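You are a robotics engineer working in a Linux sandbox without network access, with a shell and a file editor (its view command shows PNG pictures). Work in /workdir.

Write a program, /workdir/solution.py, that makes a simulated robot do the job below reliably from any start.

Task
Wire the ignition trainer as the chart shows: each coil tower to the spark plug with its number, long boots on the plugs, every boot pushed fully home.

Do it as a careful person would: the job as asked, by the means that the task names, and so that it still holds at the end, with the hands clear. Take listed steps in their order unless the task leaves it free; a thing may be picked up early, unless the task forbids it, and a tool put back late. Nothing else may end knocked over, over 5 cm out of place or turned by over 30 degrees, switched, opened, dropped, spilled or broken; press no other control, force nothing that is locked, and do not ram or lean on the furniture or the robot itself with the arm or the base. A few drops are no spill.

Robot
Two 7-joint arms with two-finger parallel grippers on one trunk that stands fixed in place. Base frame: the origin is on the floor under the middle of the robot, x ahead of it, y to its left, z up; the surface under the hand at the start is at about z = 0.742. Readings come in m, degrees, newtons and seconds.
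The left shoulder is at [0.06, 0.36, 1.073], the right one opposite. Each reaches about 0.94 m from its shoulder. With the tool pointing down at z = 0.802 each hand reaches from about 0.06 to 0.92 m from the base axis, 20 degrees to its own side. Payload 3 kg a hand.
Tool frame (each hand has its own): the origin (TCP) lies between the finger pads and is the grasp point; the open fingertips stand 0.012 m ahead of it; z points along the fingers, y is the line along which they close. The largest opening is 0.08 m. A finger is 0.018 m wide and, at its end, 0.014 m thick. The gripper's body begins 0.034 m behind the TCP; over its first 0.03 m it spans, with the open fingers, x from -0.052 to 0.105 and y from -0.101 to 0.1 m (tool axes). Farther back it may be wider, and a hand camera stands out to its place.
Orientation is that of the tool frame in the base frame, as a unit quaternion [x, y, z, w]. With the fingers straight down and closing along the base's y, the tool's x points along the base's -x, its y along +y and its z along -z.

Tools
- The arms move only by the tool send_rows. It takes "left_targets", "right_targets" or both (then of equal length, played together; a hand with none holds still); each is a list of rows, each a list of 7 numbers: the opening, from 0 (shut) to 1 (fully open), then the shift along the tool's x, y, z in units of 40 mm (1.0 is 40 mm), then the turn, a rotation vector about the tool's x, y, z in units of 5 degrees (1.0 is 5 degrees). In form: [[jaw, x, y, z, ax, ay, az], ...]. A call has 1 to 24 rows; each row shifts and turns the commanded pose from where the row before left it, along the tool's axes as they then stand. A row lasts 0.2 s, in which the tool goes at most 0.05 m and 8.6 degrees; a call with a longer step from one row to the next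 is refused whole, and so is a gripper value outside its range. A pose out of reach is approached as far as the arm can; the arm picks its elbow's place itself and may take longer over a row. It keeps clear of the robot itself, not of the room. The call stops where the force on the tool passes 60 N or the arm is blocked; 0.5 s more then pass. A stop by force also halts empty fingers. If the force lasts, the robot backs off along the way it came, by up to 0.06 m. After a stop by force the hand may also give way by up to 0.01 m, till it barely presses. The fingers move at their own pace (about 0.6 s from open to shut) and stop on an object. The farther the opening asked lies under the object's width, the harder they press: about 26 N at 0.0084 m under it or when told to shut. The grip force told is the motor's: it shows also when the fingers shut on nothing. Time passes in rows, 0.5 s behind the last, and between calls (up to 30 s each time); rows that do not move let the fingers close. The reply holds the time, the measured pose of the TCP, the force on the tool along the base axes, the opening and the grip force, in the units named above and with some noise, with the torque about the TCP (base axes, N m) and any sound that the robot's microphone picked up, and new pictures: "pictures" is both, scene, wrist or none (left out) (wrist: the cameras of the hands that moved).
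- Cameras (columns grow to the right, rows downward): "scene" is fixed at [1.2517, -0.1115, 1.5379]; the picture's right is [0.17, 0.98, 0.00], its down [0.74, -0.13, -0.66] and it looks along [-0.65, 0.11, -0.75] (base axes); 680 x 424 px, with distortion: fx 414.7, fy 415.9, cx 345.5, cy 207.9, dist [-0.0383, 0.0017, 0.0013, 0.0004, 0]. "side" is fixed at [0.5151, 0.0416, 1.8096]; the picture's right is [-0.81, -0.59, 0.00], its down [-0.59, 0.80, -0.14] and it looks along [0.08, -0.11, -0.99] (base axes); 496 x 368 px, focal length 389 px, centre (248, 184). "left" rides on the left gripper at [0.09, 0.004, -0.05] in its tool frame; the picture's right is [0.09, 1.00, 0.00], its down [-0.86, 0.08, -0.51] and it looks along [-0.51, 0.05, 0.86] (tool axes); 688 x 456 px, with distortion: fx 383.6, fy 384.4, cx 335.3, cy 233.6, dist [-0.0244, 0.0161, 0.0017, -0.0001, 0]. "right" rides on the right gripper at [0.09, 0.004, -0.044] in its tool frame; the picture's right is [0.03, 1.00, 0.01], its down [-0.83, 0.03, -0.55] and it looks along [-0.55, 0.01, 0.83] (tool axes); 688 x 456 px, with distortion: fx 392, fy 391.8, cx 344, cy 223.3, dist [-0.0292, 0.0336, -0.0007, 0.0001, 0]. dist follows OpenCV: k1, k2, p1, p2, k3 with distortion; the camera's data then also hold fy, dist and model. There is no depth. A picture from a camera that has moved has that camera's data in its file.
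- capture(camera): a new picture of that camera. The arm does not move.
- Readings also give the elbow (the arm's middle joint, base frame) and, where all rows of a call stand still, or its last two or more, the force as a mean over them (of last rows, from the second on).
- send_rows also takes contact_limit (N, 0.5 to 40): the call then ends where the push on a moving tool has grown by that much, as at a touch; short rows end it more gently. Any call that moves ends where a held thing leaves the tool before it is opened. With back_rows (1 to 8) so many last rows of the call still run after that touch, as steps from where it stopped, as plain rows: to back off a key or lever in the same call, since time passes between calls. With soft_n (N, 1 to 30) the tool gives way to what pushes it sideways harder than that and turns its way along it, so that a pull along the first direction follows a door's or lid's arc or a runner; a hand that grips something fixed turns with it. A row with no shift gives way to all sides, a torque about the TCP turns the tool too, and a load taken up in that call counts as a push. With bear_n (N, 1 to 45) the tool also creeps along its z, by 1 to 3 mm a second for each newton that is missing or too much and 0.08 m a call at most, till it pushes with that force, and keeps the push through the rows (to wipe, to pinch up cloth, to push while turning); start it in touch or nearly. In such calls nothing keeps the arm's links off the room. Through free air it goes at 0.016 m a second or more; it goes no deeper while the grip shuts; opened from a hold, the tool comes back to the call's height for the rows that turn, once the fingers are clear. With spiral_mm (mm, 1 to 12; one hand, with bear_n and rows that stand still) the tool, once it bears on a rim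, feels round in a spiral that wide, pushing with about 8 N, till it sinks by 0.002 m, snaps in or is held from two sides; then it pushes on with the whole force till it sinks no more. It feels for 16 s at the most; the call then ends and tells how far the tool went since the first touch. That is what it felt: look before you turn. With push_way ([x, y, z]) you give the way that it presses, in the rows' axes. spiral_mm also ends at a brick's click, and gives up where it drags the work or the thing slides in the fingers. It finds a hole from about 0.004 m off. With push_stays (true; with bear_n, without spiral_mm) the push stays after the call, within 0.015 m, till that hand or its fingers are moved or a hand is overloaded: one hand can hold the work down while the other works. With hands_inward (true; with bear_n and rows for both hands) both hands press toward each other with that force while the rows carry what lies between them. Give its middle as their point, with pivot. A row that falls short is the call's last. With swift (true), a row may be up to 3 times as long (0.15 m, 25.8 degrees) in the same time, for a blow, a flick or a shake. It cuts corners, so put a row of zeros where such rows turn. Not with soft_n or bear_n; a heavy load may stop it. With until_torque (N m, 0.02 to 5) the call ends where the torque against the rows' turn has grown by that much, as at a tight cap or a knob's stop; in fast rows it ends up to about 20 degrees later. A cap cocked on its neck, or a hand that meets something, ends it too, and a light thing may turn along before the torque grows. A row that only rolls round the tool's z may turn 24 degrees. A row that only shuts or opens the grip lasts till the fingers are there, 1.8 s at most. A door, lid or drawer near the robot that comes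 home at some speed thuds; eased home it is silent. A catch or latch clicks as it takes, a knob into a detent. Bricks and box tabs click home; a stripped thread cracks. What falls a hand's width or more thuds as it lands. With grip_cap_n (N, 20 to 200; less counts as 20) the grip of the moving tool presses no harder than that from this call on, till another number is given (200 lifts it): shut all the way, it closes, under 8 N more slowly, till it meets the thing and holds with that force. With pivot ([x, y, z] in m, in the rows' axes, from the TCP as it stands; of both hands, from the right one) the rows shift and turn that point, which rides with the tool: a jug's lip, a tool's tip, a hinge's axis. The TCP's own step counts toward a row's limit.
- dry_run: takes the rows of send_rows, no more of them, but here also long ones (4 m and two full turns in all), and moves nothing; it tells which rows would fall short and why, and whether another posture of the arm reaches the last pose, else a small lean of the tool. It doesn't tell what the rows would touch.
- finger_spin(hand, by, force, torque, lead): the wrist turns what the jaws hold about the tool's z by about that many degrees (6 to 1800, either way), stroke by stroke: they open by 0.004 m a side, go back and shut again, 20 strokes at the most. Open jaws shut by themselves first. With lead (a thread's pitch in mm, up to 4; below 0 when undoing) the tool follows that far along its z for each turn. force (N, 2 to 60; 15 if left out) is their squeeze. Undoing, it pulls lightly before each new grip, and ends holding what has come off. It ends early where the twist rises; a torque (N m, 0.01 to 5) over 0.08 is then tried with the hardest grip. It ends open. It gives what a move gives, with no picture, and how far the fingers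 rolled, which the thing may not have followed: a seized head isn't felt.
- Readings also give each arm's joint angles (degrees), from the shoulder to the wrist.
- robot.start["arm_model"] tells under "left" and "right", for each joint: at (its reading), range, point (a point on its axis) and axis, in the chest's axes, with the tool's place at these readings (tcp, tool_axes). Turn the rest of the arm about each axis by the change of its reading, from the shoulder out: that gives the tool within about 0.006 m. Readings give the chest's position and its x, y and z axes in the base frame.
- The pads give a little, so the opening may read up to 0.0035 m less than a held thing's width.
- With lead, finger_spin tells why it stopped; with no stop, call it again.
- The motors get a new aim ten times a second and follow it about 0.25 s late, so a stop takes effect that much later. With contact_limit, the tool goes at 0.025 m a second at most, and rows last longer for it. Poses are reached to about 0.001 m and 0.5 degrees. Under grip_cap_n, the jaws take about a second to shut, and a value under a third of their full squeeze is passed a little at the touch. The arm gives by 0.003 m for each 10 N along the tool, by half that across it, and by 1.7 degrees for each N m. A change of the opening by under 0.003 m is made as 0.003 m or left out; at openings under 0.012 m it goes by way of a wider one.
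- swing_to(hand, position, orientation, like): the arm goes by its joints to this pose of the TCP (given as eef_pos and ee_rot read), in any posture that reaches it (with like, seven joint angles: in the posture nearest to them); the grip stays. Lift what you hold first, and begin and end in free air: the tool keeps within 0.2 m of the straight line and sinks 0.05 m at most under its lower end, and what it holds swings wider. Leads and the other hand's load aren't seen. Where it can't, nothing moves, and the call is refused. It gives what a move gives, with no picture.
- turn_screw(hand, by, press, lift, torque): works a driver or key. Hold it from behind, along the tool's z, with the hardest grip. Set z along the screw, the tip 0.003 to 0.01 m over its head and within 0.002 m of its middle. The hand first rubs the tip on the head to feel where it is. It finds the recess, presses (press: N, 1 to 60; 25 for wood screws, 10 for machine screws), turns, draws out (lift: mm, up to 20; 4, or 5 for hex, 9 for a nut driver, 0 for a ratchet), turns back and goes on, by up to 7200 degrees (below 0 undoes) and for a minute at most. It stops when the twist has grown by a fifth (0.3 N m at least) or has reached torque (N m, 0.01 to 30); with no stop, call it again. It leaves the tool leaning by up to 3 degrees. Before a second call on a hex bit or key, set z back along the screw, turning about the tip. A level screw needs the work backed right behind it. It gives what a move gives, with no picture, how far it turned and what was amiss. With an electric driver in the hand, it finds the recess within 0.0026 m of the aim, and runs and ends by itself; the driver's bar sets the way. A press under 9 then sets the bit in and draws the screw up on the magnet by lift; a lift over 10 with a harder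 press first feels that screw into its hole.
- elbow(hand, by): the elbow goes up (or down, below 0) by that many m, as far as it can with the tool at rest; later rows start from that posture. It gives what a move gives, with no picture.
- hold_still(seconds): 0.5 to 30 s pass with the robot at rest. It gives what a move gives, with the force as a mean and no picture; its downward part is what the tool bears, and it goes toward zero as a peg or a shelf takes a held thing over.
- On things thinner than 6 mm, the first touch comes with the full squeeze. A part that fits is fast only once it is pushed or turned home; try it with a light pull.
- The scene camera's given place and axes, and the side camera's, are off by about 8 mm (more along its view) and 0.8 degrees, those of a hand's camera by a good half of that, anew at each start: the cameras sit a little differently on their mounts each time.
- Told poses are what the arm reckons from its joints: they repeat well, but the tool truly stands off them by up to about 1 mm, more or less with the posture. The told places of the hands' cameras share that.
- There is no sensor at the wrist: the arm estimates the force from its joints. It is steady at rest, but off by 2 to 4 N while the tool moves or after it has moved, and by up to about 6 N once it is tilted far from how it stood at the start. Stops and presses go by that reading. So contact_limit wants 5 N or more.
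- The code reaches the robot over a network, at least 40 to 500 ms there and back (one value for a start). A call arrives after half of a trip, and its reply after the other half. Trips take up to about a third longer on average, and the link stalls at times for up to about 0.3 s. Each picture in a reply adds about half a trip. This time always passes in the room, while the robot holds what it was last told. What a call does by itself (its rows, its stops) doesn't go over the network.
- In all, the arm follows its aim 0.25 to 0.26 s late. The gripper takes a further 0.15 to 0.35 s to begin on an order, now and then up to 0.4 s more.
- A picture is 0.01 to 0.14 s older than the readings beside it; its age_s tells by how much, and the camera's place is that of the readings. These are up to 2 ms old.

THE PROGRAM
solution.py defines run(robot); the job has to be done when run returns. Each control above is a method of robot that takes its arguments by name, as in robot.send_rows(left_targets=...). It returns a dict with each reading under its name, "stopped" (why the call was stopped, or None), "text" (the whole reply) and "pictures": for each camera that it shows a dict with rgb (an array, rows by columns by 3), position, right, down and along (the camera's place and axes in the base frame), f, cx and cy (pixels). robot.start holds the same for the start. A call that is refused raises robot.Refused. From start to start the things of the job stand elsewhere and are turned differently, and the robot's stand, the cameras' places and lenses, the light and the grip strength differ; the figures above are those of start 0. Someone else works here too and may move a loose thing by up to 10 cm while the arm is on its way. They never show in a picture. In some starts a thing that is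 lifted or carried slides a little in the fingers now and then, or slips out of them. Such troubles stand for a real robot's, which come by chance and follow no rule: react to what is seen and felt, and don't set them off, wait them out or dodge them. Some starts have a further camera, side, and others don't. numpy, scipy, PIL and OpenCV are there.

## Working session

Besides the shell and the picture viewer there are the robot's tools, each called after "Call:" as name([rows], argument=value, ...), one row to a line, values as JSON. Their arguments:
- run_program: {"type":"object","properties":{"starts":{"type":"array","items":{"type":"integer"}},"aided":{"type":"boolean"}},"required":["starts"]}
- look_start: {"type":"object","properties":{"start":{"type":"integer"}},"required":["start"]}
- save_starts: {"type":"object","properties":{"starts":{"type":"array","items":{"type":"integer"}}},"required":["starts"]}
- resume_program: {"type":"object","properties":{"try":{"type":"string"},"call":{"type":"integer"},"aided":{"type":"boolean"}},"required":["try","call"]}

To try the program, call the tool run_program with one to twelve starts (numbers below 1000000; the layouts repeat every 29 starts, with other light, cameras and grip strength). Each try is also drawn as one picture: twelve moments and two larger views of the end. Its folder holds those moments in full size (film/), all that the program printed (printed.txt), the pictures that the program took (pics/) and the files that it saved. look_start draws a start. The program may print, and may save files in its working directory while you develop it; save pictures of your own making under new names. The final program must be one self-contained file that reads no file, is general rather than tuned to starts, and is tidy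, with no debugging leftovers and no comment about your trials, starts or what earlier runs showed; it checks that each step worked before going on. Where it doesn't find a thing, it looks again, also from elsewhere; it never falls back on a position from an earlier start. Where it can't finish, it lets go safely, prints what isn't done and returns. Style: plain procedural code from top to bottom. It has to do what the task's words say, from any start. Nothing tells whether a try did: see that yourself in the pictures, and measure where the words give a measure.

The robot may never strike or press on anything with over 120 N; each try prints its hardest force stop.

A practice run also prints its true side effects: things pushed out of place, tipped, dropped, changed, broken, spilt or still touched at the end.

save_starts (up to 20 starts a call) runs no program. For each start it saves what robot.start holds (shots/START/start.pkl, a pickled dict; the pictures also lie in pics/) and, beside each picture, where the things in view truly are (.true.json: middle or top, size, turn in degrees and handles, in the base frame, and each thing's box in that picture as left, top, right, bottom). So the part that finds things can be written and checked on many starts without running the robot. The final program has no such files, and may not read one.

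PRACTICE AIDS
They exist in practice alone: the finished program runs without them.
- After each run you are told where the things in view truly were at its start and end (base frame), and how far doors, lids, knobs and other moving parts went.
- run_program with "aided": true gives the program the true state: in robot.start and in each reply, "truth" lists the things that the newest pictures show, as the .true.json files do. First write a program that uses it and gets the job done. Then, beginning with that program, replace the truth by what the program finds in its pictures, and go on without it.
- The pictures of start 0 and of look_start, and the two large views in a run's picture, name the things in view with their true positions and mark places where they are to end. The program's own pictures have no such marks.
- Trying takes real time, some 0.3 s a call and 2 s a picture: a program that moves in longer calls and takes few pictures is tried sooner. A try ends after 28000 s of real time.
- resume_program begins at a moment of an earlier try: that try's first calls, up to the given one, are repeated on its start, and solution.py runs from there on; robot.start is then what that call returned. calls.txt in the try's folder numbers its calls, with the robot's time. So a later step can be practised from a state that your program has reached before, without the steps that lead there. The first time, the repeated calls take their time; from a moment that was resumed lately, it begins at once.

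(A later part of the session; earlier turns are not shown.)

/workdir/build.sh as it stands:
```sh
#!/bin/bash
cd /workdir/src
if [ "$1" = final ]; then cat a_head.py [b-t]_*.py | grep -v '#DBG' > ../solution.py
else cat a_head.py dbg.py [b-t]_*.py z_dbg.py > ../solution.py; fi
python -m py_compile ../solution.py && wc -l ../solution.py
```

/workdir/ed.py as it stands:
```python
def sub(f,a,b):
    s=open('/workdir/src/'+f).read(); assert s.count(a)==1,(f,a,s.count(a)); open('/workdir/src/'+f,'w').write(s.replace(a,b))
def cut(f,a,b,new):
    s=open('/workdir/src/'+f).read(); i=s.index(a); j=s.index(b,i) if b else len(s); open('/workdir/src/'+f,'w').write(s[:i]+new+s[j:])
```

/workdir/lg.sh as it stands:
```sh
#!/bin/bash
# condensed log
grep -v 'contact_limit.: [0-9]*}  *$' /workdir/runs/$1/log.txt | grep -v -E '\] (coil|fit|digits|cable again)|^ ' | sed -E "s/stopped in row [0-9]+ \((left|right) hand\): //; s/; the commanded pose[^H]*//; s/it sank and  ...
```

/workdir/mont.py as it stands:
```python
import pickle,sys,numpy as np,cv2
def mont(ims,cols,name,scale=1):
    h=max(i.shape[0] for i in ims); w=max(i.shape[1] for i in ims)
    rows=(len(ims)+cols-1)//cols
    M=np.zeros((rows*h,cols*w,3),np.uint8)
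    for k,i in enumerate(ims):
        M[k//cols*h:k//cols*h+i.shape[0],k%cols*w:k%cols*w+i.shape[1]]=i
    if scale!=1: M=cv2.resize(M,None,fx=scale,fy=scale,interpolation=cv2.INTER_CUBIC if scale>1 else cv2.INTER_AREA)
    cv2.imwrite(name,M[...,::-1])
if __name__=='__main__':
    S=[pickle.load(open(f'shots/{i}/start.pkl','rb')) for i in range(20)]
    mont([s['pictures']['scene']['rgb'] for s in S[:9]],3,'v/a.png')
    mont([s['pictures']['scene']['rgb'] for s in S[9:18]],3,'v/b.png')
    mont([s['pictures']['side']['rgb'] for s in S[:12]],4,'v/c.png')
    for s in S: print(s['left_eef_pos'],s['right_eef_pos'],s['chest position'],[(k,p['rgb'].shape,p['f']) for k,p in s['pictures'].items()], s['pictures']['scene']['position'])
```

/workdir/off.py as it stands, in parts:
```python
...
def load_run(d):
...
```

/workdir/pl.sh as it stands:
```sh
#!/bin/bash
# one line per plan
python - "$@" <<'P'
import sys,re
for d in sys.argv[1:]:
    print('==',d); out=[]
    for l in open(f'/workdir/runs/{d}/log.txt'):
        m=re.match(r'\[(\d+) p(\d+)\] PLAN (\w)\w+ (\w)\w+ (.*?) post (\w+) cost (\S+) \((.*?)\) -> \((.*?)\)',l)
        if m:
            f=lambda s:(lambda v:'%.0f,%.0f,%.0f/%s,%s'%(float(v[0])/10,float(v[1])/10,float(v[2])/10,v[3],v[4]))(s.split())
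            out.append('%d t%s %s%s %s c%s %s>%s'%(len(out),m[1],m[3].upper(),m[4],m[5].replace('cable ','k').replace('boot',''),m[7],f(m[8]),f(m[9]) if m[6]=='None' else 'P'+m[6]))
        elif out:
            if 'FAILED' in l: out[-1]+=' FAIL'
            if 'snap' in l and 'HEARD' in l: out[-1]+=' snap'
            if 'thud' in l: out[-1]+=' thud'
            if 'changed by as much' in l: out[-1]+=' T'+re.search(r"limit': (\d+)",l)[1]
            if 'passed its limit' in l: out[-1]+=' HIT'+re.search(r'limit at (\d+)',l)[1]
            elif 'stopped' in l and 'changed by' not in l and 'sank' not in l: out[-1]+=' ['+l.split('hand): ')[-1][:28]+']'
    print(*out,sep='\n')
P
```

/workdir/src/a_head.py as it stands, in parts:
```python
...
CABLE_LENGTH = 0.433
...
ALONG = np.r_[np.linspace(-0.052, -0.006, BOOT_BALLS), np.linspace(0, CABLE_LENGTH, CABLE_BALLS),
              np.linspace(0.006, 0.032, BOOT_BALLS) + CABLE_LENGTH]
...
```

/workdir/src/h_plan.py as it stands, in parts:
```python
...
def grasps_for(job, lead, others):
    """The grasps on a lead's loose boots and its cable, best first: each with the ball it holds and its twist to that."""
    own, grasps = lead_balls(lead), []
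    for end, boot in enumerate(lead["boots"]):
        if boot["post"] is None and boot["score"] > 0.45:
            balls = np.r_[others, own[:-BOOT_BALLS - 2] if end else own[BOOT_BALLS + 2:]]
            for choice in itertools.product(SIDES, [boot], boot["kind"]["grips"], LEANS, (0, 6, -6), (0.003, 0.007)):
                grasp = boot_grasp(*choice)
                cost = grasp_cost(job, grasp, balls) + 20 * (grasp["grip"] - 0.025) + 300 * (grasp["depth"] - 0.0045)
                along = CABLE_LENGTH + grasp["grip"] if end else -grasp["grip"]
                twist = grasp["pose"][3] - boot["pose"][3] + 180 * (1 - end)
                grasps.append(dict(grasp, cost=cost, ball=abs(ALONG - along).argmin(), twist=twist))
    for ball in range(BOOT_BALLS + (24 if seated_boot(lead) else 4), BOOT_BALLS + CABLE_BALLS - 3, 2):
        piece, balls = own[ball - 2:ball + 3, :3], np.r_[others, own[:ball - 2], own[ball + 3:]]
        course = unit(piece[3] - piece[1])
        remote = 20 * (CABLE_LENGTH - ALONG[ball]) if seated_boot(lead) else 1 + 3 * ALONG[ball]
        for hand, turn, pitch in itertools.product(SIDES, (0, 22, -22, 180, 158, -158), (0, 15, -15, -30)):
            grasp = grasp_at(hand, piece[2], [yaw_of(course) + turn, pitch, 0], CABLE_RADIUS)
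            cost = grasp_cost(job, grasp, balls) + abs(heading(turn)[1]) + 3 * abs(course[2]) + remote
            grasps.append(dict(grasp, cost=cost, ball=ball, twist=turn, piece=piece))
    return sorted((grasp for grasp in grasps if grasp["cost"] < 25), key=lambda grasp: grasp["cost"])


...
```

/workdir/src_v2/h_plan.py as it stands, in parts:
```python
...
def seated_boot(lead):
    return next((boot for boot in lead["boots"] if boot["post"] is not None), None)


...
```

Call:
run_program(starts=[8,17])

```text
start 8: the program ran to its end; ended at 267 s after 106 calls; force stops 0; side effects: none; picture: runs/018_start8/film.png
truly, at the start (base frame, m): ignition lead middle [0.382, 0.156, 0.751]; long boot middle [0.362, 0.034, 0.755], turned -134.0 degrees; short boot middle [0.426, 0.027, 0.757], turned 175.0 degrees; ignition lead middle [0.352, -0.273, 0.753]; long boot middle [0.382, -0.209, 0.756], turned -83.0 degrees; short boot middle [0.378, -0.163, 0.762], turned 18.0 degrees; ignition lead middle [0.427, -0.547, 0.755]; long boot middle [0.367, -0.44, 0.756], turned 21.0 degrees; short boot middle [0.384, -0.424, 0.758], turned 15.0 degrees; ignition lead middle [0.63, 0.162, 0.755]; long boot middle [0.591, 0.054, 0.755], turned 157.0 degrees; short boot middle [0.617, 0.028, 0.758], turned -175.0 degrees; ignition lead middle [0.577, -0.14, 0.751]; long boot middle [0.469, -0.199, 0.755], turned 164.0 degrees; short boot middle [0.522, -0.268, 0.757], turned 73.0 degrees; ignition lead middle [0.51, -0.556, 0.756]
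truly, at the end (base frame, m): ignition lead middle [0.382, 0.156, 0.751]; long boot middle [0.362, 0.034, 0.755], turned -134.0 degrees; short boot middle [0.426, 0.027, 0.757], turned 175.0 degrees; ignition lead middle [0.352, -0.273, 0.753]; long boot middle [0.382, -0.209, 0.756], turned -82.0 degrees; short boot middle [0.378, -0.163, 0.761], turned 17.0 degrees; ignition lead middle [0.427, -0.547, 0.755]; long boot middle [0.367, -0.44, 0.756], turned 21.0 degrees; short boot middle [0.384, -0.424, 0.758], turned 15.0 degrees; ignition lead middle [0.55, 0.36, 0.751]; long boot middle [0.435, 0.31, 0.756], turned -26.0 degrees; short boot middle [0.501, 0.228, 0.757], turned 105.0 degrees; ignition lead middle [0.524, -0.281, 0.78]; long boot middle [0.642, -0.346, 0.799], turned -62.0 degrees; short boot middle [0.643, -0.185, 0.8], turned 82.0 degrees; ignition lead middle [0.51, -0.556, 0.756]
Not done: no boot has snapped home on plug 1, plug 3, plug 5, plug 4, plug 6, tower 1, tower 4, tower 5, tower 3, tower 6
time 267 plans 3 failed 0 pics 34

start 17: the program ran to its end; ended at 292 s after 110 calls; force stops 0; side effects: none; picture: runs/018_start17/film.png
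truly, at the start (base frame, m): ignition lead middle [0.417, 0.222, 0.738]; long boot middle [0.295, 0.203, 0.742], turned 143.0 degrees; short boot middle [0.303, 0.151, 0.744], turned 86.0 degrees; ignition lead middle [0.353, -0.09, 0.738]; long boot middle [0.31, 0.035, 0.742], turned -165.0 degrees; short boot middle [0.413, 0.037, 0.744], turned 97.0 degrees; ignition lead middle [0.331, -0.402, 0.738]; long boot middle [0.258, -0.296, 0.742], turned -135.0 degrees; short boot middle [0.308, -0.272, 0.744], turned -167.0 degrees; ignition lead middle [0.573, 0.211, 0.765]; long boot middle [0.531, 0.113, 0.743], turned 138.0 degrees; short boot middle [0.555, 0.082, 0.746], turned 177.0 degrees; ignition lead middle [0.491, 0.078, 0.738]; long boot middle [0.474, -0.04, 0.742], turned -137.0 degrees; short boot middle [0.52, -0.055, 0.744], turned 103.0 degrees; ignition lead middle [0.4, -0.347, 0.74]
truly, at the end (base frame, m): ignition lead middle [0.418, 0.221, 0.738]; long boot middle [0.296, 0.204, 0.743], turned 111.0 degrees; short boot middle [0.303, 0.151, 0.744], turned 93.0 degrees; ignition lead middle [0.351, -0.087, 0.738]; long boot middle [0.31, 0.035, 0.742], turned -158.0 degrees; short boot middle [0.407, 0.041, 0.744], turned 79.0 degrees; ignition lead middle [0.33, -0.402, 0.738]; long boot middle [0.258, -0.296, 0.742], turned -75.0 degrees; short boot middle [0.309, -0.272, 0.744], turned -157.0 degrees; ignition lead middle [0.578, 0.212, 0.764]; long boot middle [0.536, 0.116, 0.743], turned 144.0 degrees; short boot middle [0.554, 0.082, 0.746], turned 166.0 degrees; ignition lead middle [0.392, 0.428, 0.748]; long boot middle [0.471, 0.343, 0.743], turned -146.0 degrees; short boot middle [0.389, 0.307, 0.745], turned 159.0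 degrees; ignition lead middle [0.421, -0.359, 0.763]
Not done: no boot has snapped home on plug 1, plug 3, plug 5, plug 2, plug 4, tower 1, tower 4, tower 5, tower 2, tower 3, tower 6
time 292 plans 3 failed 0 pics 35
```

```bash
cd /workdir; ./pl.sh 018_start8 018_start17; ./lg.sh 018_start8 | cut -c1-260 | grep -v ' ramp'; ./lg.sh 018_start17 | cut -c1-260 | grep -v ' ramp'; python story.py 018_start17
```

```text
== 018_start8
0 t78 Rl  c-7.6 -17,-2,2/389,-24>P3 snap
1 t157 Rs  c-30.2 -15,-1,2/64,4>P9 snap
2 t219 Ll k128 c-4.4 -3,37,1/-66,0>-8,59,6/227,0
== 018_start17
0 t76 Ll k199 c-6.4 -9,24,1/23,15>-19,35,6/204,15
1 t164 Rs k270 c0.5 -13,-33,1/276,0>-9,-41,6/759,0
2 t230 Rl  c-3.2 -4,-54,1/301,5>P5 snap
[28 p6] swing left [1.3, -33.0, -37.9, 137.5, -20.9, 71.1, -24.9]
[31 p6] swung left [-42.3, -26.0, -0.7, 139.0, -0.2, 66.8, -42.8]
[59 p16] survey 6 -15,-1:0.9 -11,-8:0.8 g26 m26 | -28,24:0.8 -21,22:0.8 g25 m25 | -28,-29:0.9 -26,-26:1.0 g25 m9 | -29,-3:0.8 -27,-1:0.9 g24 m24 | -10,-30:0.9 -7,-31:0.8 g24 m9 | -3,25:0.7 -1,21:0.7 g22 m14
[78 p16] PLAN right long boot post 3 cost -7.6 (-174.1 -24.2 16.6 389 -24 0) -> (-57.7 -180.0 59.4 180 -25 0) [ 2.2 -10.6]
[80 p17] boot again (-152.2 -12.2 10.3 209 -1) (-152.3 -12.3 10.4 209 -2) 0.94 0.88
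[84 p17] shut depth 9.1 (9.0) squeeze 1.0 48.7
[120 p17] right (-20.6 -180.5 60.6 180 -23 0) F [-1. -0. 2.] gap 0.0161 {bear_n: 20, spiral_mm: 6} SANK 
[120 p17] off (-5.2 -0.5 -0.2 0 2 0)
[123 p17] right (-14.0 -180.7 60.6 180 -23 0) F [-17. -0. 4.] gap 0.016 {} HEARD snap
[123 p17] pushed (-14.0 -180.7 60.6 180 -23 0) 17 True
[132 p18] snag? 0 0
[145 p24] survey 6 P3 -16,-3:0.8 g33 m33 | =-28,24:0.9 -21,22:0.9 g25 m25 | =-28,-29:0.9 -26,-26:0.9 g25 m9 | =-29,-3:0.8 -27,-1:0.9 g24 m24 | =-10,-30:0.9 -7,-31:0.8 g24 m9 | =-3,25:0.8 -1,21:0.8 g22 m14
[157 p24] PLAN right short boot post 9 cost -30.2 (-151.2 -10.4 16.2 64 4 0) -> (-25.0 -19.0 55.5 0 0 0) [ -0.2 -30. ]
[161 p25] boot again (-162.2 -32.5 11.3 64 4) (-162.3 -33.0 11.1 63 4) 0.85 0.75
[165 p25] shut depth 3.5 (3.0) squeeze 0.4 49.0
[189 p25] right (3.5 -20.0 58.7 0 -1 -0) F [-3. -0. 1.] gap 0.0186 {bear_n: 20, spiral_mm: 6} SANK HEARD snap
[189 p25] off (-0.5 -1.0 2.7 0 -1 -0)
[189 p25] pushed (3.5 -20.0 58.7 0 -1 -0) 0 True
[198 p26] snag? 3274 31
[208 p32] survey 6 P3 P9 g27 minf | =-28,24:0.9 -21,22:0.9 g25 m25 | =-28,-29:0.9 -26,-26:1.0 g25 m9 | =-29,-3:0.8 -27,-1:0.9 g24 m24 | =-10,-30:0.9 -7,-31:0.8 g24 m9 | =-3,25:0.8 -1,21:0.8 g22 m14
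[219 p32] PLAN left long cable 128 post None cost -4.4 (-25.3 371.4 12.5 -66 0 0) -> (-75.9 586.1 55.0 227 0 0) [ 1.9 -13.3 1.4]
[226 p33] shut depth 8.1 (8.1) squeeze 0.9 49.0
[263 p34] snag? 0 0
[59 p16] survey 6 -24,7:0.9 -15,8:0.8 g28 m28 | -24,28:0.9 -24,22:0.9 g27 m27 | -17,-18:0.9 -13,-17:0.8 g27 m27 | -29,-26:0.9 -24,-22:0.9 g27 m27 | -8,5:0.8 -3,3:0.8 g26 m26 | -1,20:0.7 1,16:0.7 g17 m17
[76 p16] PLAN left long cable 199 post None cost -6.4 (-86.7 236.9 14.4 23 15 0) -> (-186.9 352.1 55.0 204 15 0) [ 2.7 -15.8 1. ]
[83 p17] shut depth 8.7 (8.4) squeeze 0.5 31.5
[122 p18] snag? 2855 2855
[122 p18] SHED
[138 p19] snag? 654 0
[141 p19] swing left [19.0, -43.6, -51.4, 137.4, -33.7, 76.3, -14.4]
[143 p19] swung left [-43.4, -25.5, 0.3, 139.9, 0.0, 65.5, -43.2]
[149 p25] survey 6 =-24,28:0.9 -24,22:0.9 g27 m27 | =-17,-18:0.9 -13,-17:0.8 g27 m27 | =-29,-26:0.9 -24,-22:0.9 g27 m27 | -24,7:0.9 -15,9:0.8 g27 m27 | -10,43:0.8 -16,39:0.8 g24 m24 | -1,21:0.7 1,16:0.7 g14 m14
[164 p25] PLAN right short cable 270 post None cost 0.5 (-128.8 -333.8 12.5 276 0 0) -> (-91.3 -405.7 55.0 759 0 0) [ 1.9 -10.1 1.1]
[172 p26] shut depth 8.5 (7.7) squeeze 0.7 30.8
[209 p27] snag? 200 0
[217 p33] survey 6 =-24,28:0.9 -24,22:0.9 g27 m27 | =-29,-26:0.9 -24,-22:0.9 g27 m27 | =-24,7:0.9 -15,9:0.8 g27 m27 | =-10,43:0.8 -16,39:0.9 g24 m24 | =-1,21:0.7 1,16:0.8 g14 m14 | -5,-52:0.8 -14,-55:0.9 g26 m26
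[230 p33] PLAN right long boot post 5 cost -3.2 (-40.6 -543.6 14.7 301 5 0) -> (-54.5 -300.0 56.1 0 0 0) [ 0. -3.7]
[233 p34] boot again (-54.7 -519.9 8.7 301 5) (-54.1 -519.8 7.6 301 4) 0.98 0.9
[238 p34] shut depth 4.8 (5.5) squeeze 0.7 31.1
[278 p34] right (-18.8 -300.4 54.2 -0 -1 -0) F [-2. -1. -3.] gap 0.0163 {bear_n: 20, spiral_mm: 6} SANK 
[278 p34] off (-7.3 -0.4 -3.1 -0 -1 -0)
[280 p34] right (-13.6 -300.3 54.5 -0 -2 -0) F [-22. -1. 6.] gap 0.0163 {} HEARD snap
[280 p34] pushed (-13.6 -300.3 54.5 -0 -2 -0) 22 True
[290 p35] snag? 2609 0
```

View /workdir/v/a.png

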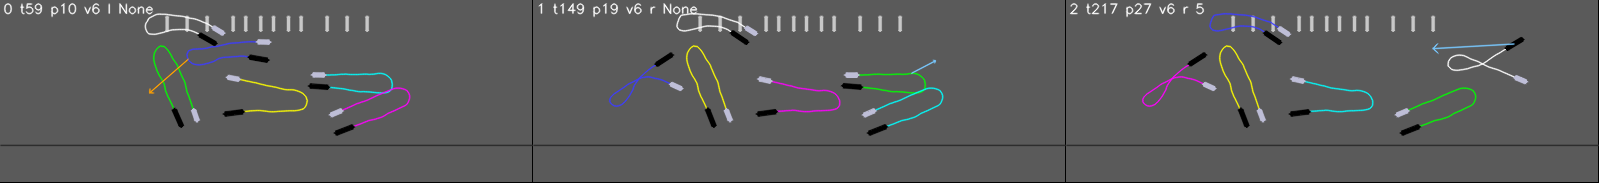

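```bash
cd /workdir && python -c "
from off import *
K,E=load_run('018_start17'); K2,_=load_run('018_start8')
mont([K[17]['rgb'],K[26]['rgb'],K2[33]['rgb']],3,'v/a.png',.6)
"
```

```text
(no output)
```

View /workdir/v/a.png

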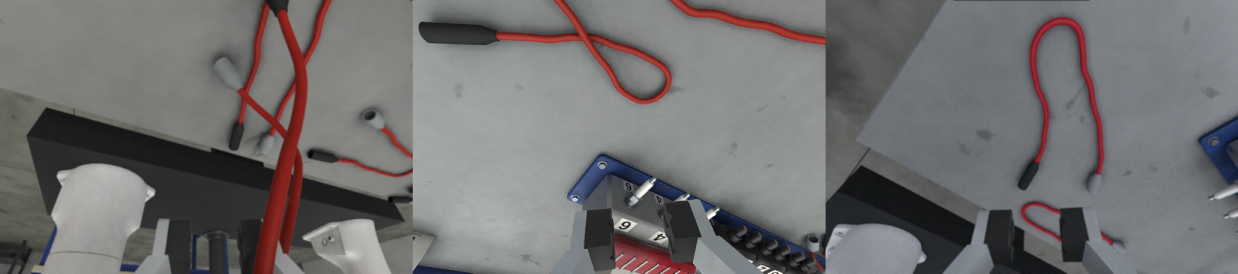

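```bash
cd /workdir && python - <<'EOF'
from ed import *
sub('h_plan.py','''        remote = 20 * (CABLE_LENGTH - ALONG[ball]) if seated_boot(lead) else 1 + 3 * ALONG[ball]
''','''        # A lead is steered best from near a free boot, and worst by its bend.
        remote = np.interp(ALONG[ball], [0, 0.13, 0.17, 0.27, 0.31, CABLE_LENGTH],
                           [9, 7, 6, 4, 2.5, 0] if seated_boot(lead) else [1, 1.5, 5, 5, 2.5, 2])
''')
EOF
./build.sh
```

```text
1281 ../solution.py
```

Call:
run_program(starts=[0,1,2,4,6,8,17,19])

```text
start 0: the program ran to its end; ended at 1955 s after 683 calls; force stops 0; side effects: none; picture: runs/019_start0/film.png
truly, at the start (base frame, m): ignition lead middle [0.623, 0.306, 0.747]; long boot middle [0.547, 0.208, 0.751], turned -159.0 degrees; short boot middle [0.585, 0.178, 0.752], turned 123.0 degrees; ignition lead middle [0.605, -0.13, 0.747]; long boot middle [0.514, -0.061, 0.751], turned -122.0 degrees; short boot middle [0.601, -0.001, 0.752], turned 112.0 degrees; ignition lead middle [0.494, -0.352, 0.747]; long boot middle [0.478, -0.225, 0.751], turned -155.0 degrees; short boot middle [0.562, -0.233, 0.752], turned 36.0 degrees; ignition lead middle [0.817, 0.285, 0.747]; long boot middle [0.715, 0.212, 0.751], turned -114.0 degrees; short boot middle [0.753, 0.178, 0.752], turned 96.0 degrees; ignition lead middle [0.731, 0.026, 0.747]; long boot middle [0.687, -0.09, 0.751], turned -9.0 degrees; short boot middle [0.732, -0.108, 0.752], turned 139.0 degrees; ignition lead middle [0.658, -0.355, 0.747]
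truly, at the end (base frame, m): ignition lead middle [0.676, 0.085, 0.778]; long boot middle [0.794, 0.141, 0.794], turned 101.0 degrees; short boot middle [0.769, -0.018, 0.794], turned 84.0 degrees; ignition lead middle [0.652, -0.187, 0.778]; long boot middle [0.696, -0.328, 0.794], turned -97.0 degrees; short boot middle [0.744, -0.137, 0.795], turned -127.0 degrees; ignition lead middle [0.455, -0.487, 0.747]; long boot middle [0.435, -0.349, 0.751], turned 167.0 degrees; short boot middle [0.565, -0.395, 0.752], turned 149.0 degrees; ignition lead middle [0.705, 0.181, 0.773]; long boot middle [0.819, 0.258, 0.794], turned 85.0 degrees; short boot middle [0.787, 0.063, 0.794], turned 75.0 degrees; ignition lead middle [0.731, 0.026, 0.747]; long boot middle [0.687, -0.09, 0.751], turned 171.0 degrees; short boot middle [0.732, -0.108, 0.752], turned 168.0 degrees; ignition lead middle [0.634, -0.111, 0.772]
Not done: no boot has snapped home on plug 3, plug 4, tower 4, tower 3
time 1955 plans 24 failed 0 pics 220

start 1: the program ran to its end; ended at 1795 s after 636 calls; force stops 0; side effects: none; picture: runs/019_start1/film.png
truly, at the start (base frame, m): ignition lead middle [0.331, 0.322, 0.752]; long boot middle [0.277, 0.212, 0.756], turned -167.0 degrees; short boot middle [0.327, 0.187, 0.758], turned 146.0 degrees; ignition lead middle [0.454, -0.05, 0.759]; long boot middle [0.365, 0.034, 0.756], turned -143.0 degrees; short boot middle [0.375, 0.054, 0.759], turned -113.0 degrees; ignition lead middle [0.334, -0.345, 0.752]; long boot middle [0.307, -0.223, 0.756], turned -150.0 degrees; short boot middle [0.355, -0.213, 0.758], turned 148.0 degrees; ignition lead middle [0.564, 0.347, 0.752]; long boot middle [0.475, 0.261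, 0.756], turned -167.0 degrees; short boot middle [0.509, 0.225, 0.758], turned 115.0 degrees; ignition lead middle [0.491, -0.051, 0.758]; long boot middle [0.536, -0.161, 0.757], turned 20.0 degrees; short boot middle [0.567, -0.157, 0.759], turned 9.0 degrees; ignition lead middle [0.571, -0.399, 0.752]
truly, at the end (base frame, m): ignition lead middle [0.455, 0.076, 0.788]; long boot middle [0.562, 0.152, 0.8], turned -2.0 degrees; short boot middle [0.565, -0.009, 0.8], turned 85.0 degrees; ignition lead middle [0.451, -0.125, 0.779]; long boot middle [0.55, -0.207, 0.8], turned 68.0 degrees; short boot middle [0.564, -0.047, 0.8], turned 94.0 degrees; ignition lead middle [0.468, -0.111, 0.799]; long boot middle [0.548, -0.267, 0.8], turned -118.0 degrees; short boot middle [0.567, 0.036, 0.8], turned 99.0 degrees; ignition lead middle [0.468, 0.177, 0.777]; long boot middle [0.566, 0.271, 0.8], turned 97.0 degrees; short boot middle [0.568, 0.074, 0.8], turned 86.0 degrees; ignition lead middle [0.437, -0.226, 0.776]; long boot middle [0.546, -0.327, 0.8], turned 123.0 degrees; short boot middle [0.561, -0.13, 0.8], turned 87.0 degrees; ignition lead middle [0.481, 0.054, 0.791]
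All six leads are fitted.
time 1795 plans 17 failed 0 pics 184

start 2: the program ran to its end; ended at 1993 s after 755 calls; force stops 0; side effects: none; picture: runs/019_start2/film.png
truly, at the start (base frame, m): ignition lead middle [0.634, 0.35, 0.744]; long boot middle [0.552, 0.252, 0.745], turned 153.0 degrees; short boot middle [0.611, 0.217, 0.748], turned -179.0 degrees; ignition lead middle [0.445, 0.014, 0.739]; long boot middle [0.523, 0.125, 0.745], turned -51.0 degrees; short boot middle [0.586, 0.022, 0.747], turned -74.0 degrees; ignition lead middle [0.474, -0.366, 0.741]; long boot middle [0.442, -0.246, 0.745], turned -148.0 degrees; short boot middle [0.489, -0.233, 0.746], turned 150.0 degrees; ignition lead middle [0.681, 0.308, 0.741]; long boot middle [0.698, 0.185, 0.745], turned -126.0 degrees; short boot middle [0.747, 0.192, 0.746], turned 163.0 degrees; ignition lead middle [0.734, -0.121, 0.741]; long boot middle [0.677, -0.23, 0.745], turned 130.0 degrees; short boot middle [0.72, -0.254, 0.746], turned 88.0 degrees; ignition lead middle [0.668, -0.226, 0.747]
truly, at the end (base frame, m): ignition lead middle [0.646, -0.114, 0.793]; long boot middle [0.695, -0.28, 0.789], turned 58.0 degrees; short boot middle [0.768, 0.014, 0.788], turned 76.0 degrees; ignition lead middle [0.655, 0.076, 0.767]; long boot middle [0.785, 0.129, 0.789], turned -103.0 degrees; short boot middle [0.759, -0.03, 0.789], turned 77.0 degrees; ignition lead middle [0.607, -0.219, 0.772]; long boot middle [0.682, -0.339, 0.789], turned -80.0 degrees; short boot middle [0.733, -0.148, 0.789], turned 78.0 degrees; ignition lead middle [0.694, 0.171, 0.769]; long boot middle [0.809, 0.246, 0.789], turned 83.0 degrees; short boot middle [0.777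, 0.052, 0.788], turned 80.0 degrees; ignition lead middle [0.734, -0.121, 0.741]; long boot middle [0.677, -0.23, 0.745], turned -165.0 degrees; short boot middle [0.72, -0.254, 0.747], turned 95.0 degrees; ignition lead middle [0.624, -0.121, 0.768]
Not done: no boot has snapped home on plug 3, tower 3
time 1993 plans 22 failed 0 pics 287

start 4: the program ran to its end; ended at 1363 s after 557 calls; force stops 0; side effects: none; picture: runs/019_start4/film.png
truly, at the start (base frame, m): ignition lead middle [0.439, 0.295, 0.748]; long boot middle [0.345, 0.208, 0.752], turned -144.0 degrees; short boot middle [0.404, 0.166, 0.753], turned 114.0 degrees; ignition lead middle [0.406, -0.077, 0.748]; long boot middle [0.326, 0.019, 0.752], turned -120.0 degrees; short boot middle [0.39, 0.061, 0.753], turned 127.0 degrees; ignition lead middle [0.407, -0.436, 0.763]; long boot middle [0.366, -0.322, 0.752], turned 18.0 degrees; short boot middle [0.397, -0.306, 0.754], turned 0.0 degrees; ignition lead middle [0.565, 0.283, 0.748]; long boot middle [0.519, 0.169, 0.752], turned -17.0 degrees; short boot middle [0.563, 0.148, 0.753], turned 92.0 degrees; ignition lead middle [0.485, 0.105, 0.748]; long boot middle [0.448, -0.006, 0.752], turned -64.0 degrees; short boot middle [0.49, -0.032, 0.753], turned 81.0 degrees; ignition lead middle [0.473, -0.457, 0.758]
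truly, at the end (base frame, m): ignition lead middle [0.482, 0.183, 0.789]; long boot middle [0.572, 0.289, 0.796], turned -91.0 degrees; short boot middle [0.596, 0.093, 0.796], turned 81.0 degrees; ignition lead middle [0.501, -0.117, 0.773]; long boot middle [0.61, -0.188, 0.795], turned -42.0 degrees; short boot middle [0.606, -0.028, 0.796], turned 106.0 degrees; ignition lead middle [0.498, -0.218, 0.787]; long boot middle [0.62, -0.308, 0.795], turned 160.0 degrees; short boot middle [0.613, -0.11, 0.795], turned 101.0 degrees; ignition lead middle [0.486, 0.087, 0.774]; long boot middle [0.581, 0.17, 0.795], turned -90.0 degrees; short boot middle [0.603, 0.011, 0.796], turned 86.0 degrees; ignition lead middle [0.507, 0.07, 0.793]; long boot middle [0.577, 0.229, 0.796], turned -77.0 degrees; short boot middle [0.609, -0.072, 0.796], turned 88.0 degrees; ignition lead middle [0.518, -0.106, 0.788]
All six leads are fitted.
time 1363 plans 16 failed 0 pics 158

start 6: the program ran to its end; ended at 1645 s after 619 calls; force stops 0; side effects: none; picture: runs/019_start6/film.png
truly, at the start (base frame, m): ignition lead middle [0.474, 0.346, 0.75]; long boot middle [0.374, 0.27, 0.751], turned 166.0 degrees; short boot middle [0.409, 0.23, 0.751], turned 134.0 degrees; ignition lead middle [0.319, -0.03, 0.745]; long boot middle [0.335, 0.093, 0.749], turned -169.0 degrees; short boot middle [0.362, 0.093, 0.751], turned 145.0 degrees; ignition lead middle [0.374, -0.332, 0.745]; long boot middle [0.291, -0.226, 0.749], turned -141.0 degrees; short boot middle [0.409, -0.195, 0.751], turned 106.0 degrees; ignition lead middle [0.51, 0.357, 0.75]; long boot middle [0.515, 0.233, 0.752], turned -153.0 degrees; short boot middle [0.559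, 0.234, 0.751], turned -168.0 degrees; ignition lead middle [0.419, 0.055, 0.745]; long boot middle [0.421, -0.073, 0.749], turned 27.0 degrees; short boot middle [0.466, -0.053, 0.751], turned -165.0 degrees; ignition lead middle [0.467, -0.386, 0.745]
truly, at the end (base frame, m): ignition lead middle [0.501, 0.058, 0.787]; long boot middle [0.591, 0.206, 0.793], turned -46.0 degrees; short boot middle [0.586, -0.097, 0.793], turned 85.0 degrees; ignition lead middle [0.49, -0.116, 0.792]; long boot middle [0.568, -0.272, 0.793], turned -155.0 degrees; short boot middle [0.592, 0.03, 0.793], turned 77.0 degrees; ignition lead middle [0.471, -0.126, 0.776]; long boot middle [0.571, -0.212, 0.793], turned -74.0 degrees; short boot middle [0.588, -0.053, 0.793], turned 90.0 degrees; ignition lead middle [0.493, 0.173, 0.777]; long boot middle [0.594, 0.266, 0.793], turned -93.0 degrees; short boot middle [0.594, 0.069, 0.793], turned 89.0 degrees; ignition lead middle [0.485, 0.064, 0.769]; long boot middle [0.589, 0.146, 0.793], turned 134.0 degrees; short boot middle [0.589, -0.014, 0.793], turned 105.0 degrees; ignition lead middle [0.473, -0.228, 0.773]
All six leads are fitted.
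time 1645 plans 18 failed 2 pics 168

start 8: the program ran to its end; ended at 1804 s after 704 calls; force stops 0; side effects: none; picture: runs/019_start8/film.png
truly, at the start (base frame, m): ignition lead middle [0.382, 0.156, 0.751]; long boot middle [0.362, 0.034, 0.755], turned -134.0 degrees; short boot middle [0.426, 0.027, 0.757], turned 175.0 degrees; ignition lead middle [0.352, -0.273, 0.753]; long boot middle [0.382, -0.209, 0.756], turned -83.0 degrees; short boot middle [0.378, -0.163, 0.762], turned 18.0 degrees; ignition lead middle [0.427, -0.547, 0.755]; long boot middle [0.367, -0.44, 0.756], turned 21.0 degrees; short boot middle [0.384, -0.424, 0.758], turned 15.0 degrees; ignition lead middle [0.63, 0.162, 0.755]; long boot middle [0.591, 0.054, 0.755], turned 157.0 degrees; short boot middle [0.617, 0.028, 0.758], turned -175.0 degrees; ignition lead middle [0.577, -0.14, 0.751]; long boot middle [0.469, -0.199, 0.755], turned 164.0 degrees; short boot middle [0.522, -0.268, 0.757], turned 73.0 degrees; ignition lead middle [0.51, -0.556, 0.756]
truly, at the end (base frame, m): ignition lead middle [0.526, 0.031, 0.785]; long boot middle [0.619, 0.133, 0.799], turned 132.0 degrees; short boot middle [0.637, -0.063, 0.799], turned 93.0 degrees; ignition lead middle [0.441, -0.645, 0.752]; long boot middle [0.404, -0.707, 0.76], turned -98.0 degrees; short boot middle [0.388, -0.751, 0.758], turned 29.0 degrees; ignition lead middle [0.552, -0.254, 0.798]; long boot middle [0.644, -0.405, 0.799], turned 82.0 degrees; short boot middle [0.639, -0.102, 0.799], turned 126.0 degrees; ignition lead middle [0.538, -0.081, 0.782]; long boot middle [0.622, 0.073, 0.798], turned -58.0 degrees; short boot middle [0.645, -0.229, 0.799], turned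 84.0 degrees; ignition lead middle [0.525, -0.281, 0.776]; long boot middle [0.642, -0.345, 0.799], turned 133.0 degrees; short boot middle [0.643, -0.185, 0.799], turned 87.0 degrees; ignition lead middle [0.525, -0.072, 0.783]
Not done: no boot has snapped home on plug 6, tower 6
time 1804 plans 24 failed 2 pics 226

start 17: the program ran to its end; ended at 1510 s after 614 calls; force stops 0; side effects: none; picture: runs/019_start17/film.png
truly, at the start (base frame, m): ignition lead middle [0.417, 0.222, 0.738]; long boot middle [0.295, 0.203, 0.742], turned 143.0 degrees; short boot middle [0.303, 0.151, 0.744], turned 86.0 degrees; ignition lead middle [0.353, -0.09, 0.738]; long boot middle [0.31, 0.035, 0.742], turned -165.0 degrees; short boot middle [0.413, 0.037, 0.744], turned 97.0 degrees; ignition lead middle [0.331, -0.402, 0.738]; long boot middle [0.258, -0.296, 0.742], turned -135.0 degrees; short boot middle [0.308, -0.272, 0.744], turned -167.0 degrees; ignition lead middle [0.573, 0.211, 0.765]; long boot middle [0.531, 0.113, 0.743], turned 138.0 degrees; short boot middle [0.555, 0.082, 0.746], turned 177.0 degrees; ignition lead middle [0.491, 0.078, 0.738]; long boot middle [0.474, -0.04, 0.742], turned -137.0 degrees; short boot middle [0.52, -0.055, 0.744], turned 103.0 degrees; ignition lead middle [0.4, -0.347, 0.74]
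truly, at the end (base frame, m): ignition lead middle [0.443, 0.035, 0.765]; long boot middle [0.546, 0.114, 0.786], turned -139.0 degrees; short boot middle [0.555, -0.046, 0.786], turned 90.0 degrees; ignition lead middle [0.442, -0.165, 0.764]; long boot middle [0.545, -0.245, 0.786], turned -18.0 degrees; short boot middle [0.554, -0.085, 0.786], turned -75.0 degrees; ignition lead middle [0.434, 0.137, 0.768]; long boot middle [0.547, 0.234, 0.786], turned -70.0 degrees; short boot middle [0.555, 0.037, 0.786], turned 90.0 degrees; ignition lead middle [0.461, 0.024, 0.783]; long boot middle [0.545, 0.174, 0.786], turned 89.0 degrees; short boot middle [0.554, -0.129, 0.786], turned 88.0 degrees; ignition lead middle [0.462, -0.151, 0.792]; long boot middle [0.544, -0.304, 0.786], turned -101.0 degrees; short boot middle [0.555, -0.002, 0.786], turned 93.0 degrees; ignition lead middle [0.433, -0.267, 0.769]
All six leads are fitted.
time 1510 plans 18 failed 0 pics 171

start 19: the program ran to its end; ended at 1879 s after 784 calls; force stops 0; side effects: none; picture: runs/019_start19/film.png
truly, at the start (base frame, m): ignition lead middle [0.422, 0.325, 0.735]; long boot middle [0.37, 0.212, 0.739], turned -146.0 degrees; short boot middle [0.414, 0.192, 0.741], turned 136.0 degrees; ignition lead middle [0.449, -0.13, 0.739]; long boot middle [0.441, -0.016, 0.743], turned -99.0 degrees; short boot middle [0.423, -0.053, 0.741], turned 47.0 degrees; ignition lead middle [0.443, -0.367, 0.735]; long boot middle [0.421, -0.244, 0.739], turned -153.0 degrees; short boot middle [0.47, -0.236, 0.741], turned 145.0 degrees; ignition lead middle [0.625, 0.247, 0.735]; long boot middle [0.586, 0.132, 0.739], turned -140.0 degrees; short boot middle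 [0.631, 0.112, 0.741], turned 93.0 degrees; ignition lead middle [0.559, -0.028, 0.735]; long boot middle [0.532, -0.149, 0.739], turned -148.0 degrees; short boot middle [0.577, -0.161, 0.741], turned 107.0 degrees; ignition lead middle [0.551, -0.349, 0.735]
truly, at the end (base frame, m): ignition lead middle [0.531, 0.151, 0.765]; long boot middle [0.623, 0.256, 0.783], turned 119.0 degrees; short boot middle [0.643, 0.06, 0.783], turned 90.0 degrees; ignition lead middle [0.553, 0.04, 0.794]; long boot middle [0.627, 0.196, 0.783], turned 88.0 degrees; short boot middle [0.654, -0.106, 0.783], turned -87.0 degrees; ignition lead middle [0.565, -0.134, 0.788]; long boot middle [0.656, -0.281, 0.783], turned 96.0 degrees; short boot middle [0.646, 0.022, 0.783], turned 96.0 degrees; ignition lead middle [0.532, 0.053, 0.76]; long boot middle [0.629, 0.136, 0.783], turned -105.0 degrees; short boot middle [0.648, -0.023, 0.783], turned 83.0 degrees; ignition lead middle [0.541, -0.25, 0.761]; long boot middle [0.659, -0.341, 0.783], turned 44.0 degrees; short boot middle [0.656, -0.144, 0.783], turned 96.0 degrees; ignition lead middle [0.543, -0.147, 0.767]
All six leads are fitted.
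time 1879 plans 23 failed 8 pics 240
```

```bash
cd /workdir; ./pl.sh 019_start0; python story.py 019_start0 0 15
```

```text
== 019_start0
0 t94 Ll  c-5.7 -11,22,2/235,16>P0 snap
1 t183 Ls  c-29.1 -14,50,2/32,23>P6 snap
2 t283 Rl k128 c-3.5 -7,-37,1/-76,-15>-5,-59,6/335,-15
3 t354 Rl  c2.5 -24,-8,1/153,0>P5 snap
4 t446 Rs k312 c-18.9 -21,-39,1/-50,0>-12,-34,6/440,0
5 t506 Rs k355 c-18.7 -9,-30,4/50,0>-11,-29,6/403,0
6 t562 Rs k355 c-17.0 -10,-30,5/52,0>-11,-24,6/420,0
7 t620 Rs k312 c-12.8 -11,-32,5/65,0>-22,-40,6/301,0
8 t696 Rs k341 c-10.9 -21,-34,1/-34,0>-13,-29,6/469,0 thud
9 t773 Rs k355 c-9.4 -9,-30,6/50,0>-9,-43,6/340,0
10 t846 Rs  c-30.4 -0,-44,2/336,0>P11 snap
11 t927 Rs  c4.5 -11,-39,2/125,3>-13,-40,1/490,3
12 t1010 Ll  c4.9 -27,20,2/248,9>P2 snap
13 t1097 Ls  c-27.2 -14,38,2/248,-26>P8 snap
14 t1180 Rs  c5.1 -13,-40,1/124,0>-13,-40,1/490,0 T12
15 t1255 Rs  c7.8 -13,-40,1/124,0>1,-56,1/370,0
16 t1330 Rs  c9.8 1,-55,1/6,3>-1,-61,1/350,3
17 t1402 Rl  c9.7 -7,-40,1/43,1>P3 snap
18 t1506 Rs  c-29.5 -14,-43,2/295,7>P9 snap
19 t1588 Rl k85 c5.5 -23,-34,1/82,0>-19,-44,6/659,0
20 t1660 Rs  c7.6 -25,-59,1/284,3>-27,-59,1/630,3
21 t1734 Rs  c7.7 -27,-59,1/269,3>-19,-59,1/630,3
22 t1812 Rs  c9.4 -19,-59,1/271,-1>-10,-44,2/410,-1
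23 t1902 Rs  c6.3 -11,-44,1/25,-1>-13,-38,2/430,-1
```

View /workdir/v/a.png

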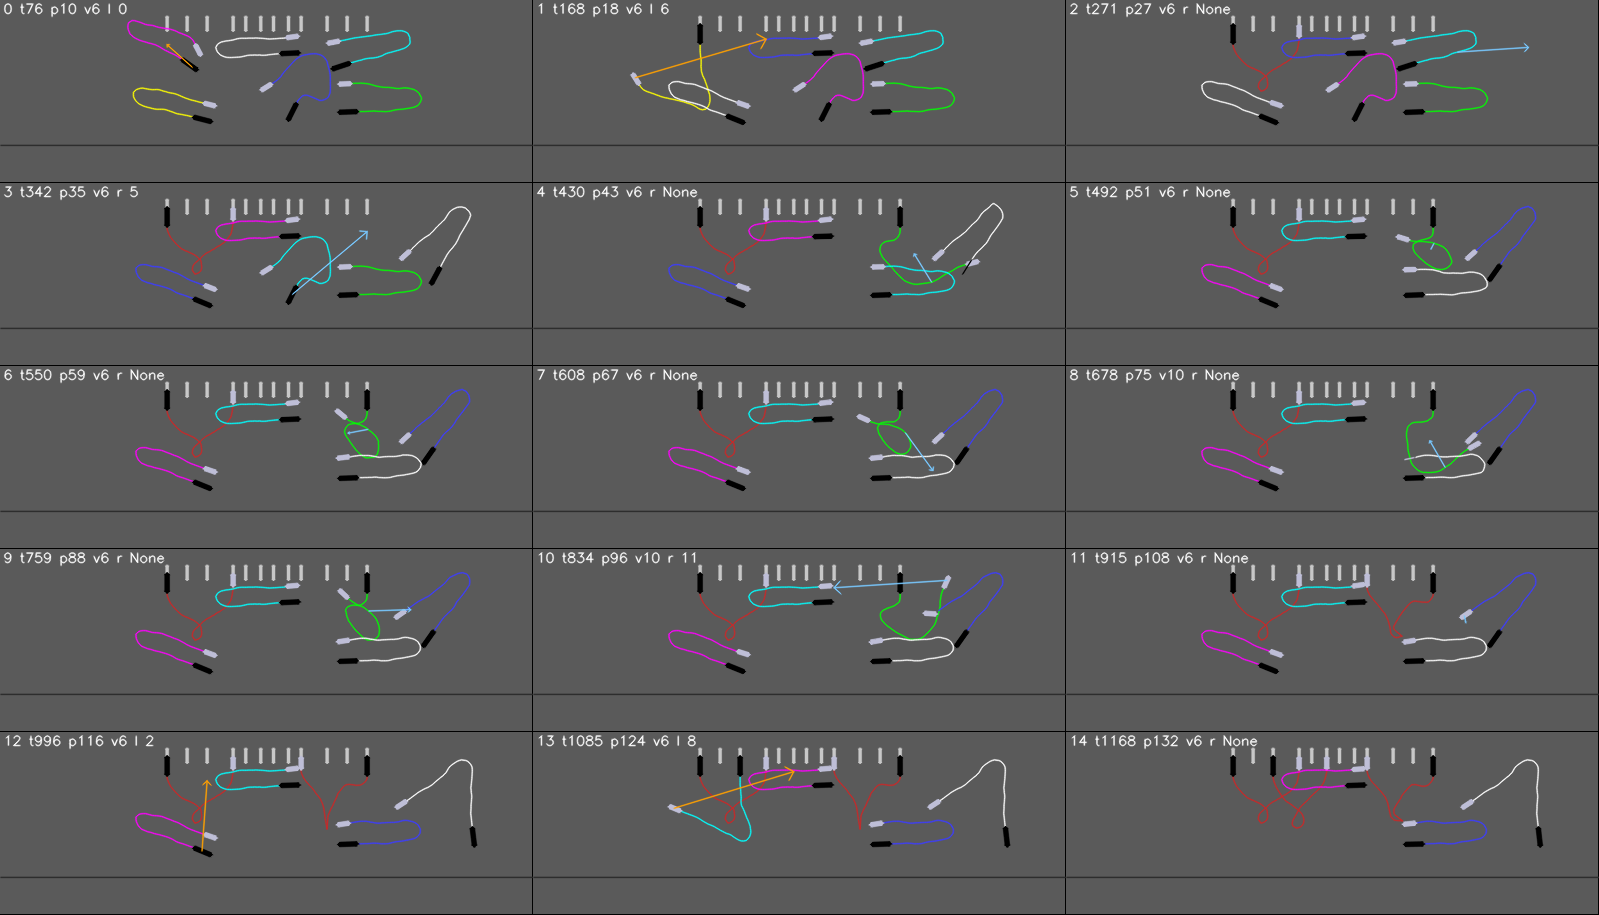

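View /workdir/runs/019_start4/film.png

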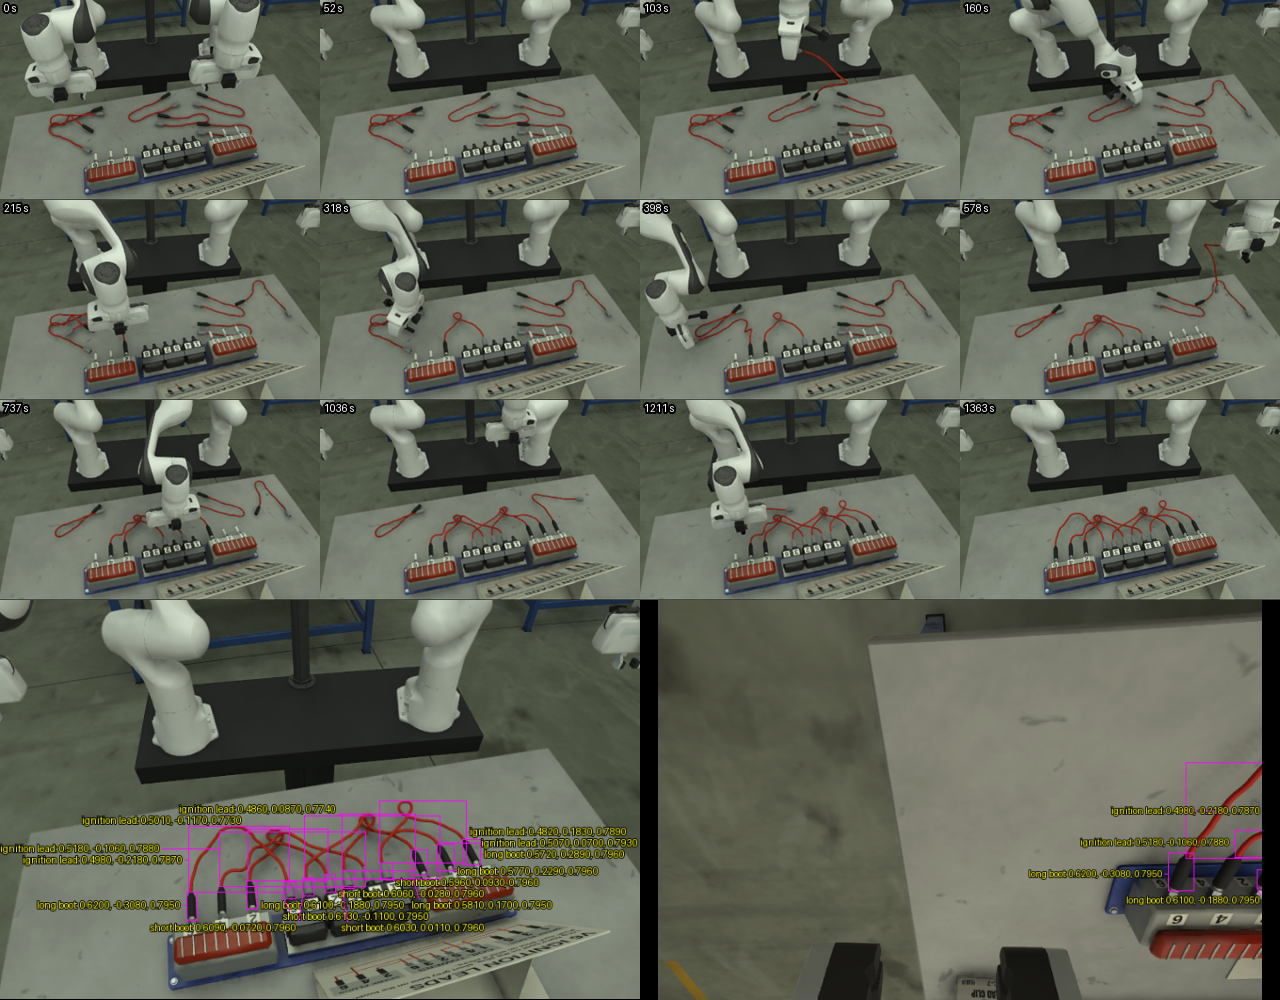

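```bash
cd /workdir && ./pl.sh 019_start2; python story.py 019_start2 0 24; cp v/a.png v/b.png; ./pl.sh 019_start8; python story.py 019_start8 0 24
```

```text
== 019_start2
0 t94 Rl  c-10.8 -18,-18,1/163,-0>P3 snap
1 t189 Rs  c-29.7 -8,-38,2/318,10>P9 snap
2 t280 Ll  c-4.1 -11,22,2/301,8>P0 snap
3 t374 Ls  c-28.7 -15,53,2/256,-30>P6 snap
4 t453 Ll  c-3.8 -27,12,2/52,8>P2 snap
5 t544 Rs  c-28.0 -19,-4,2/455,-25>P8 snap
6 t623 Rs  c5.3 -22,-23,1/102,2>-10,-35,1/410,2
7 t706 Rs  c0.5 -11,-35,1/27,3>-10,-41,1/410,3
8 t787 Rs  c3.1 -10,-41,1/25,3>-18,-40,1/490,3
9 t870 Rs  c11.5 -18,-40,1/126,1>-16,-33,2/470,1
10 t953 Rs  c13.3 -16,-33,1/110,2>-5,-38,1/430,2 T12
11 t1033 Rs  c15.3 -5,-39,1/56,2>-5,-44,1/410,2
12 t1117 Rs  c9.8 -11,-46,1/10,2>-6,-48,1/390,2 thud
13 t1184 Rl  c12.6 -28,-46,1/105,0>P5 snap
14 t1272 Rs  c-30.3 -18,-56,1/288,2>P11 snap
15 t1362 Ls  c9.3 -25,24,1/287,2>-13,13,1/430,2
16 t1449 Rs  c2.1 -13,11,2/33,8>-14,-40,2/50,8
17 t1536 Rs  c9.6 -14,-40,1/41,0>-10,-52,2/310,0
18 t1616 Rs  c5.2 -11,-52,1/333,5>-13,-58,2/290,5 thud
19 t1712 Rs  c13.8 -16,-57,1/329,4>-27,-59,2/630,4
20 t1792 Rl  c15.6 -13,-54,1/301,1>P4 snap
21 t1874 Rs  c-27.5 -15,-45,2/466,-26>P7 snap
== 019_start8
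0 t79 Rl  c-7.5 -17,-2,2/389,-24>P3 snap
1 t164 Rs  c-30.4 -14,-1,2/58,2>P9 snap
2 t227 Ll k128 c-4.4 -3,37,1/-62,0>-8,59,6/227,0
3 t292 Ll  c-2.6 -15,45,1/242,-0>P1 snap
4 t374 Rs  c-29.6 -18,7,1/300,6>P10 snap
5 t445 Ll  c-0.8 -27,21,1/280,0>P0 snap
6 t524 Ls  c-30.3 -10,50,2/50,4>P6 snap
7 t606 Rs  c3.3 -5,-30,2/31,16>-10,17,1/310,16 T12
8 t702 Ls k312 c4.1 -26,23,1/-28,0>-19,52,6/26,0
9 t784 Ll  c0.4 -5,47,1/2,1>P2 snap
10 t882 Ls  c-27.7 -14,39,2/71,12>P8 snap
11 t968 Rs  c7.8 -25,-14,2/273,4>-10,-43,1/310,4 T12
12 t1052 Rs  c7.3 -12,-42,2/332,-1>-13,-38,1/430,-1
13 t1120 Rl  c-0.6 -29,-41,1/113,-0>P4 snap
14 t1198 Rs  c-30.3 -16,-46,1/278,4>P7 snap
15 t1274 Rs  c5.0 -27,2,2/89,9>-10,-35,1/410,9
16 t1341 Rs  c5.1 -10,-35,2/44,2>-10,-41,1/410,2
17 t1417 Rs  c7.5 -10,-41,2/47,2>-5,-44,1/410,2
18 t1480 Rs  c9.3 -5,-44,2/44,6>-6,-48,1/390,6
19 t1545 Rs  c11.8 -6,-49,2/24,8>-5,-38,1/430,8 [the held thing left the tool] FAIL
20 t1582 Rl k28 c14.6 -15,-46,1/318,0>-25,-45,6/440,0
21 t1650 Rl  c18.3 -24,-39,2/70,0>P5 T8 FAIL
22 t1684 Rl k57 c19.0 -26,-47,1/-91,0>-25,-39,6/260,0
23 t1746 Rs  c18.8 -25,-28,1/128,0>-29,-58,1/610,0
```

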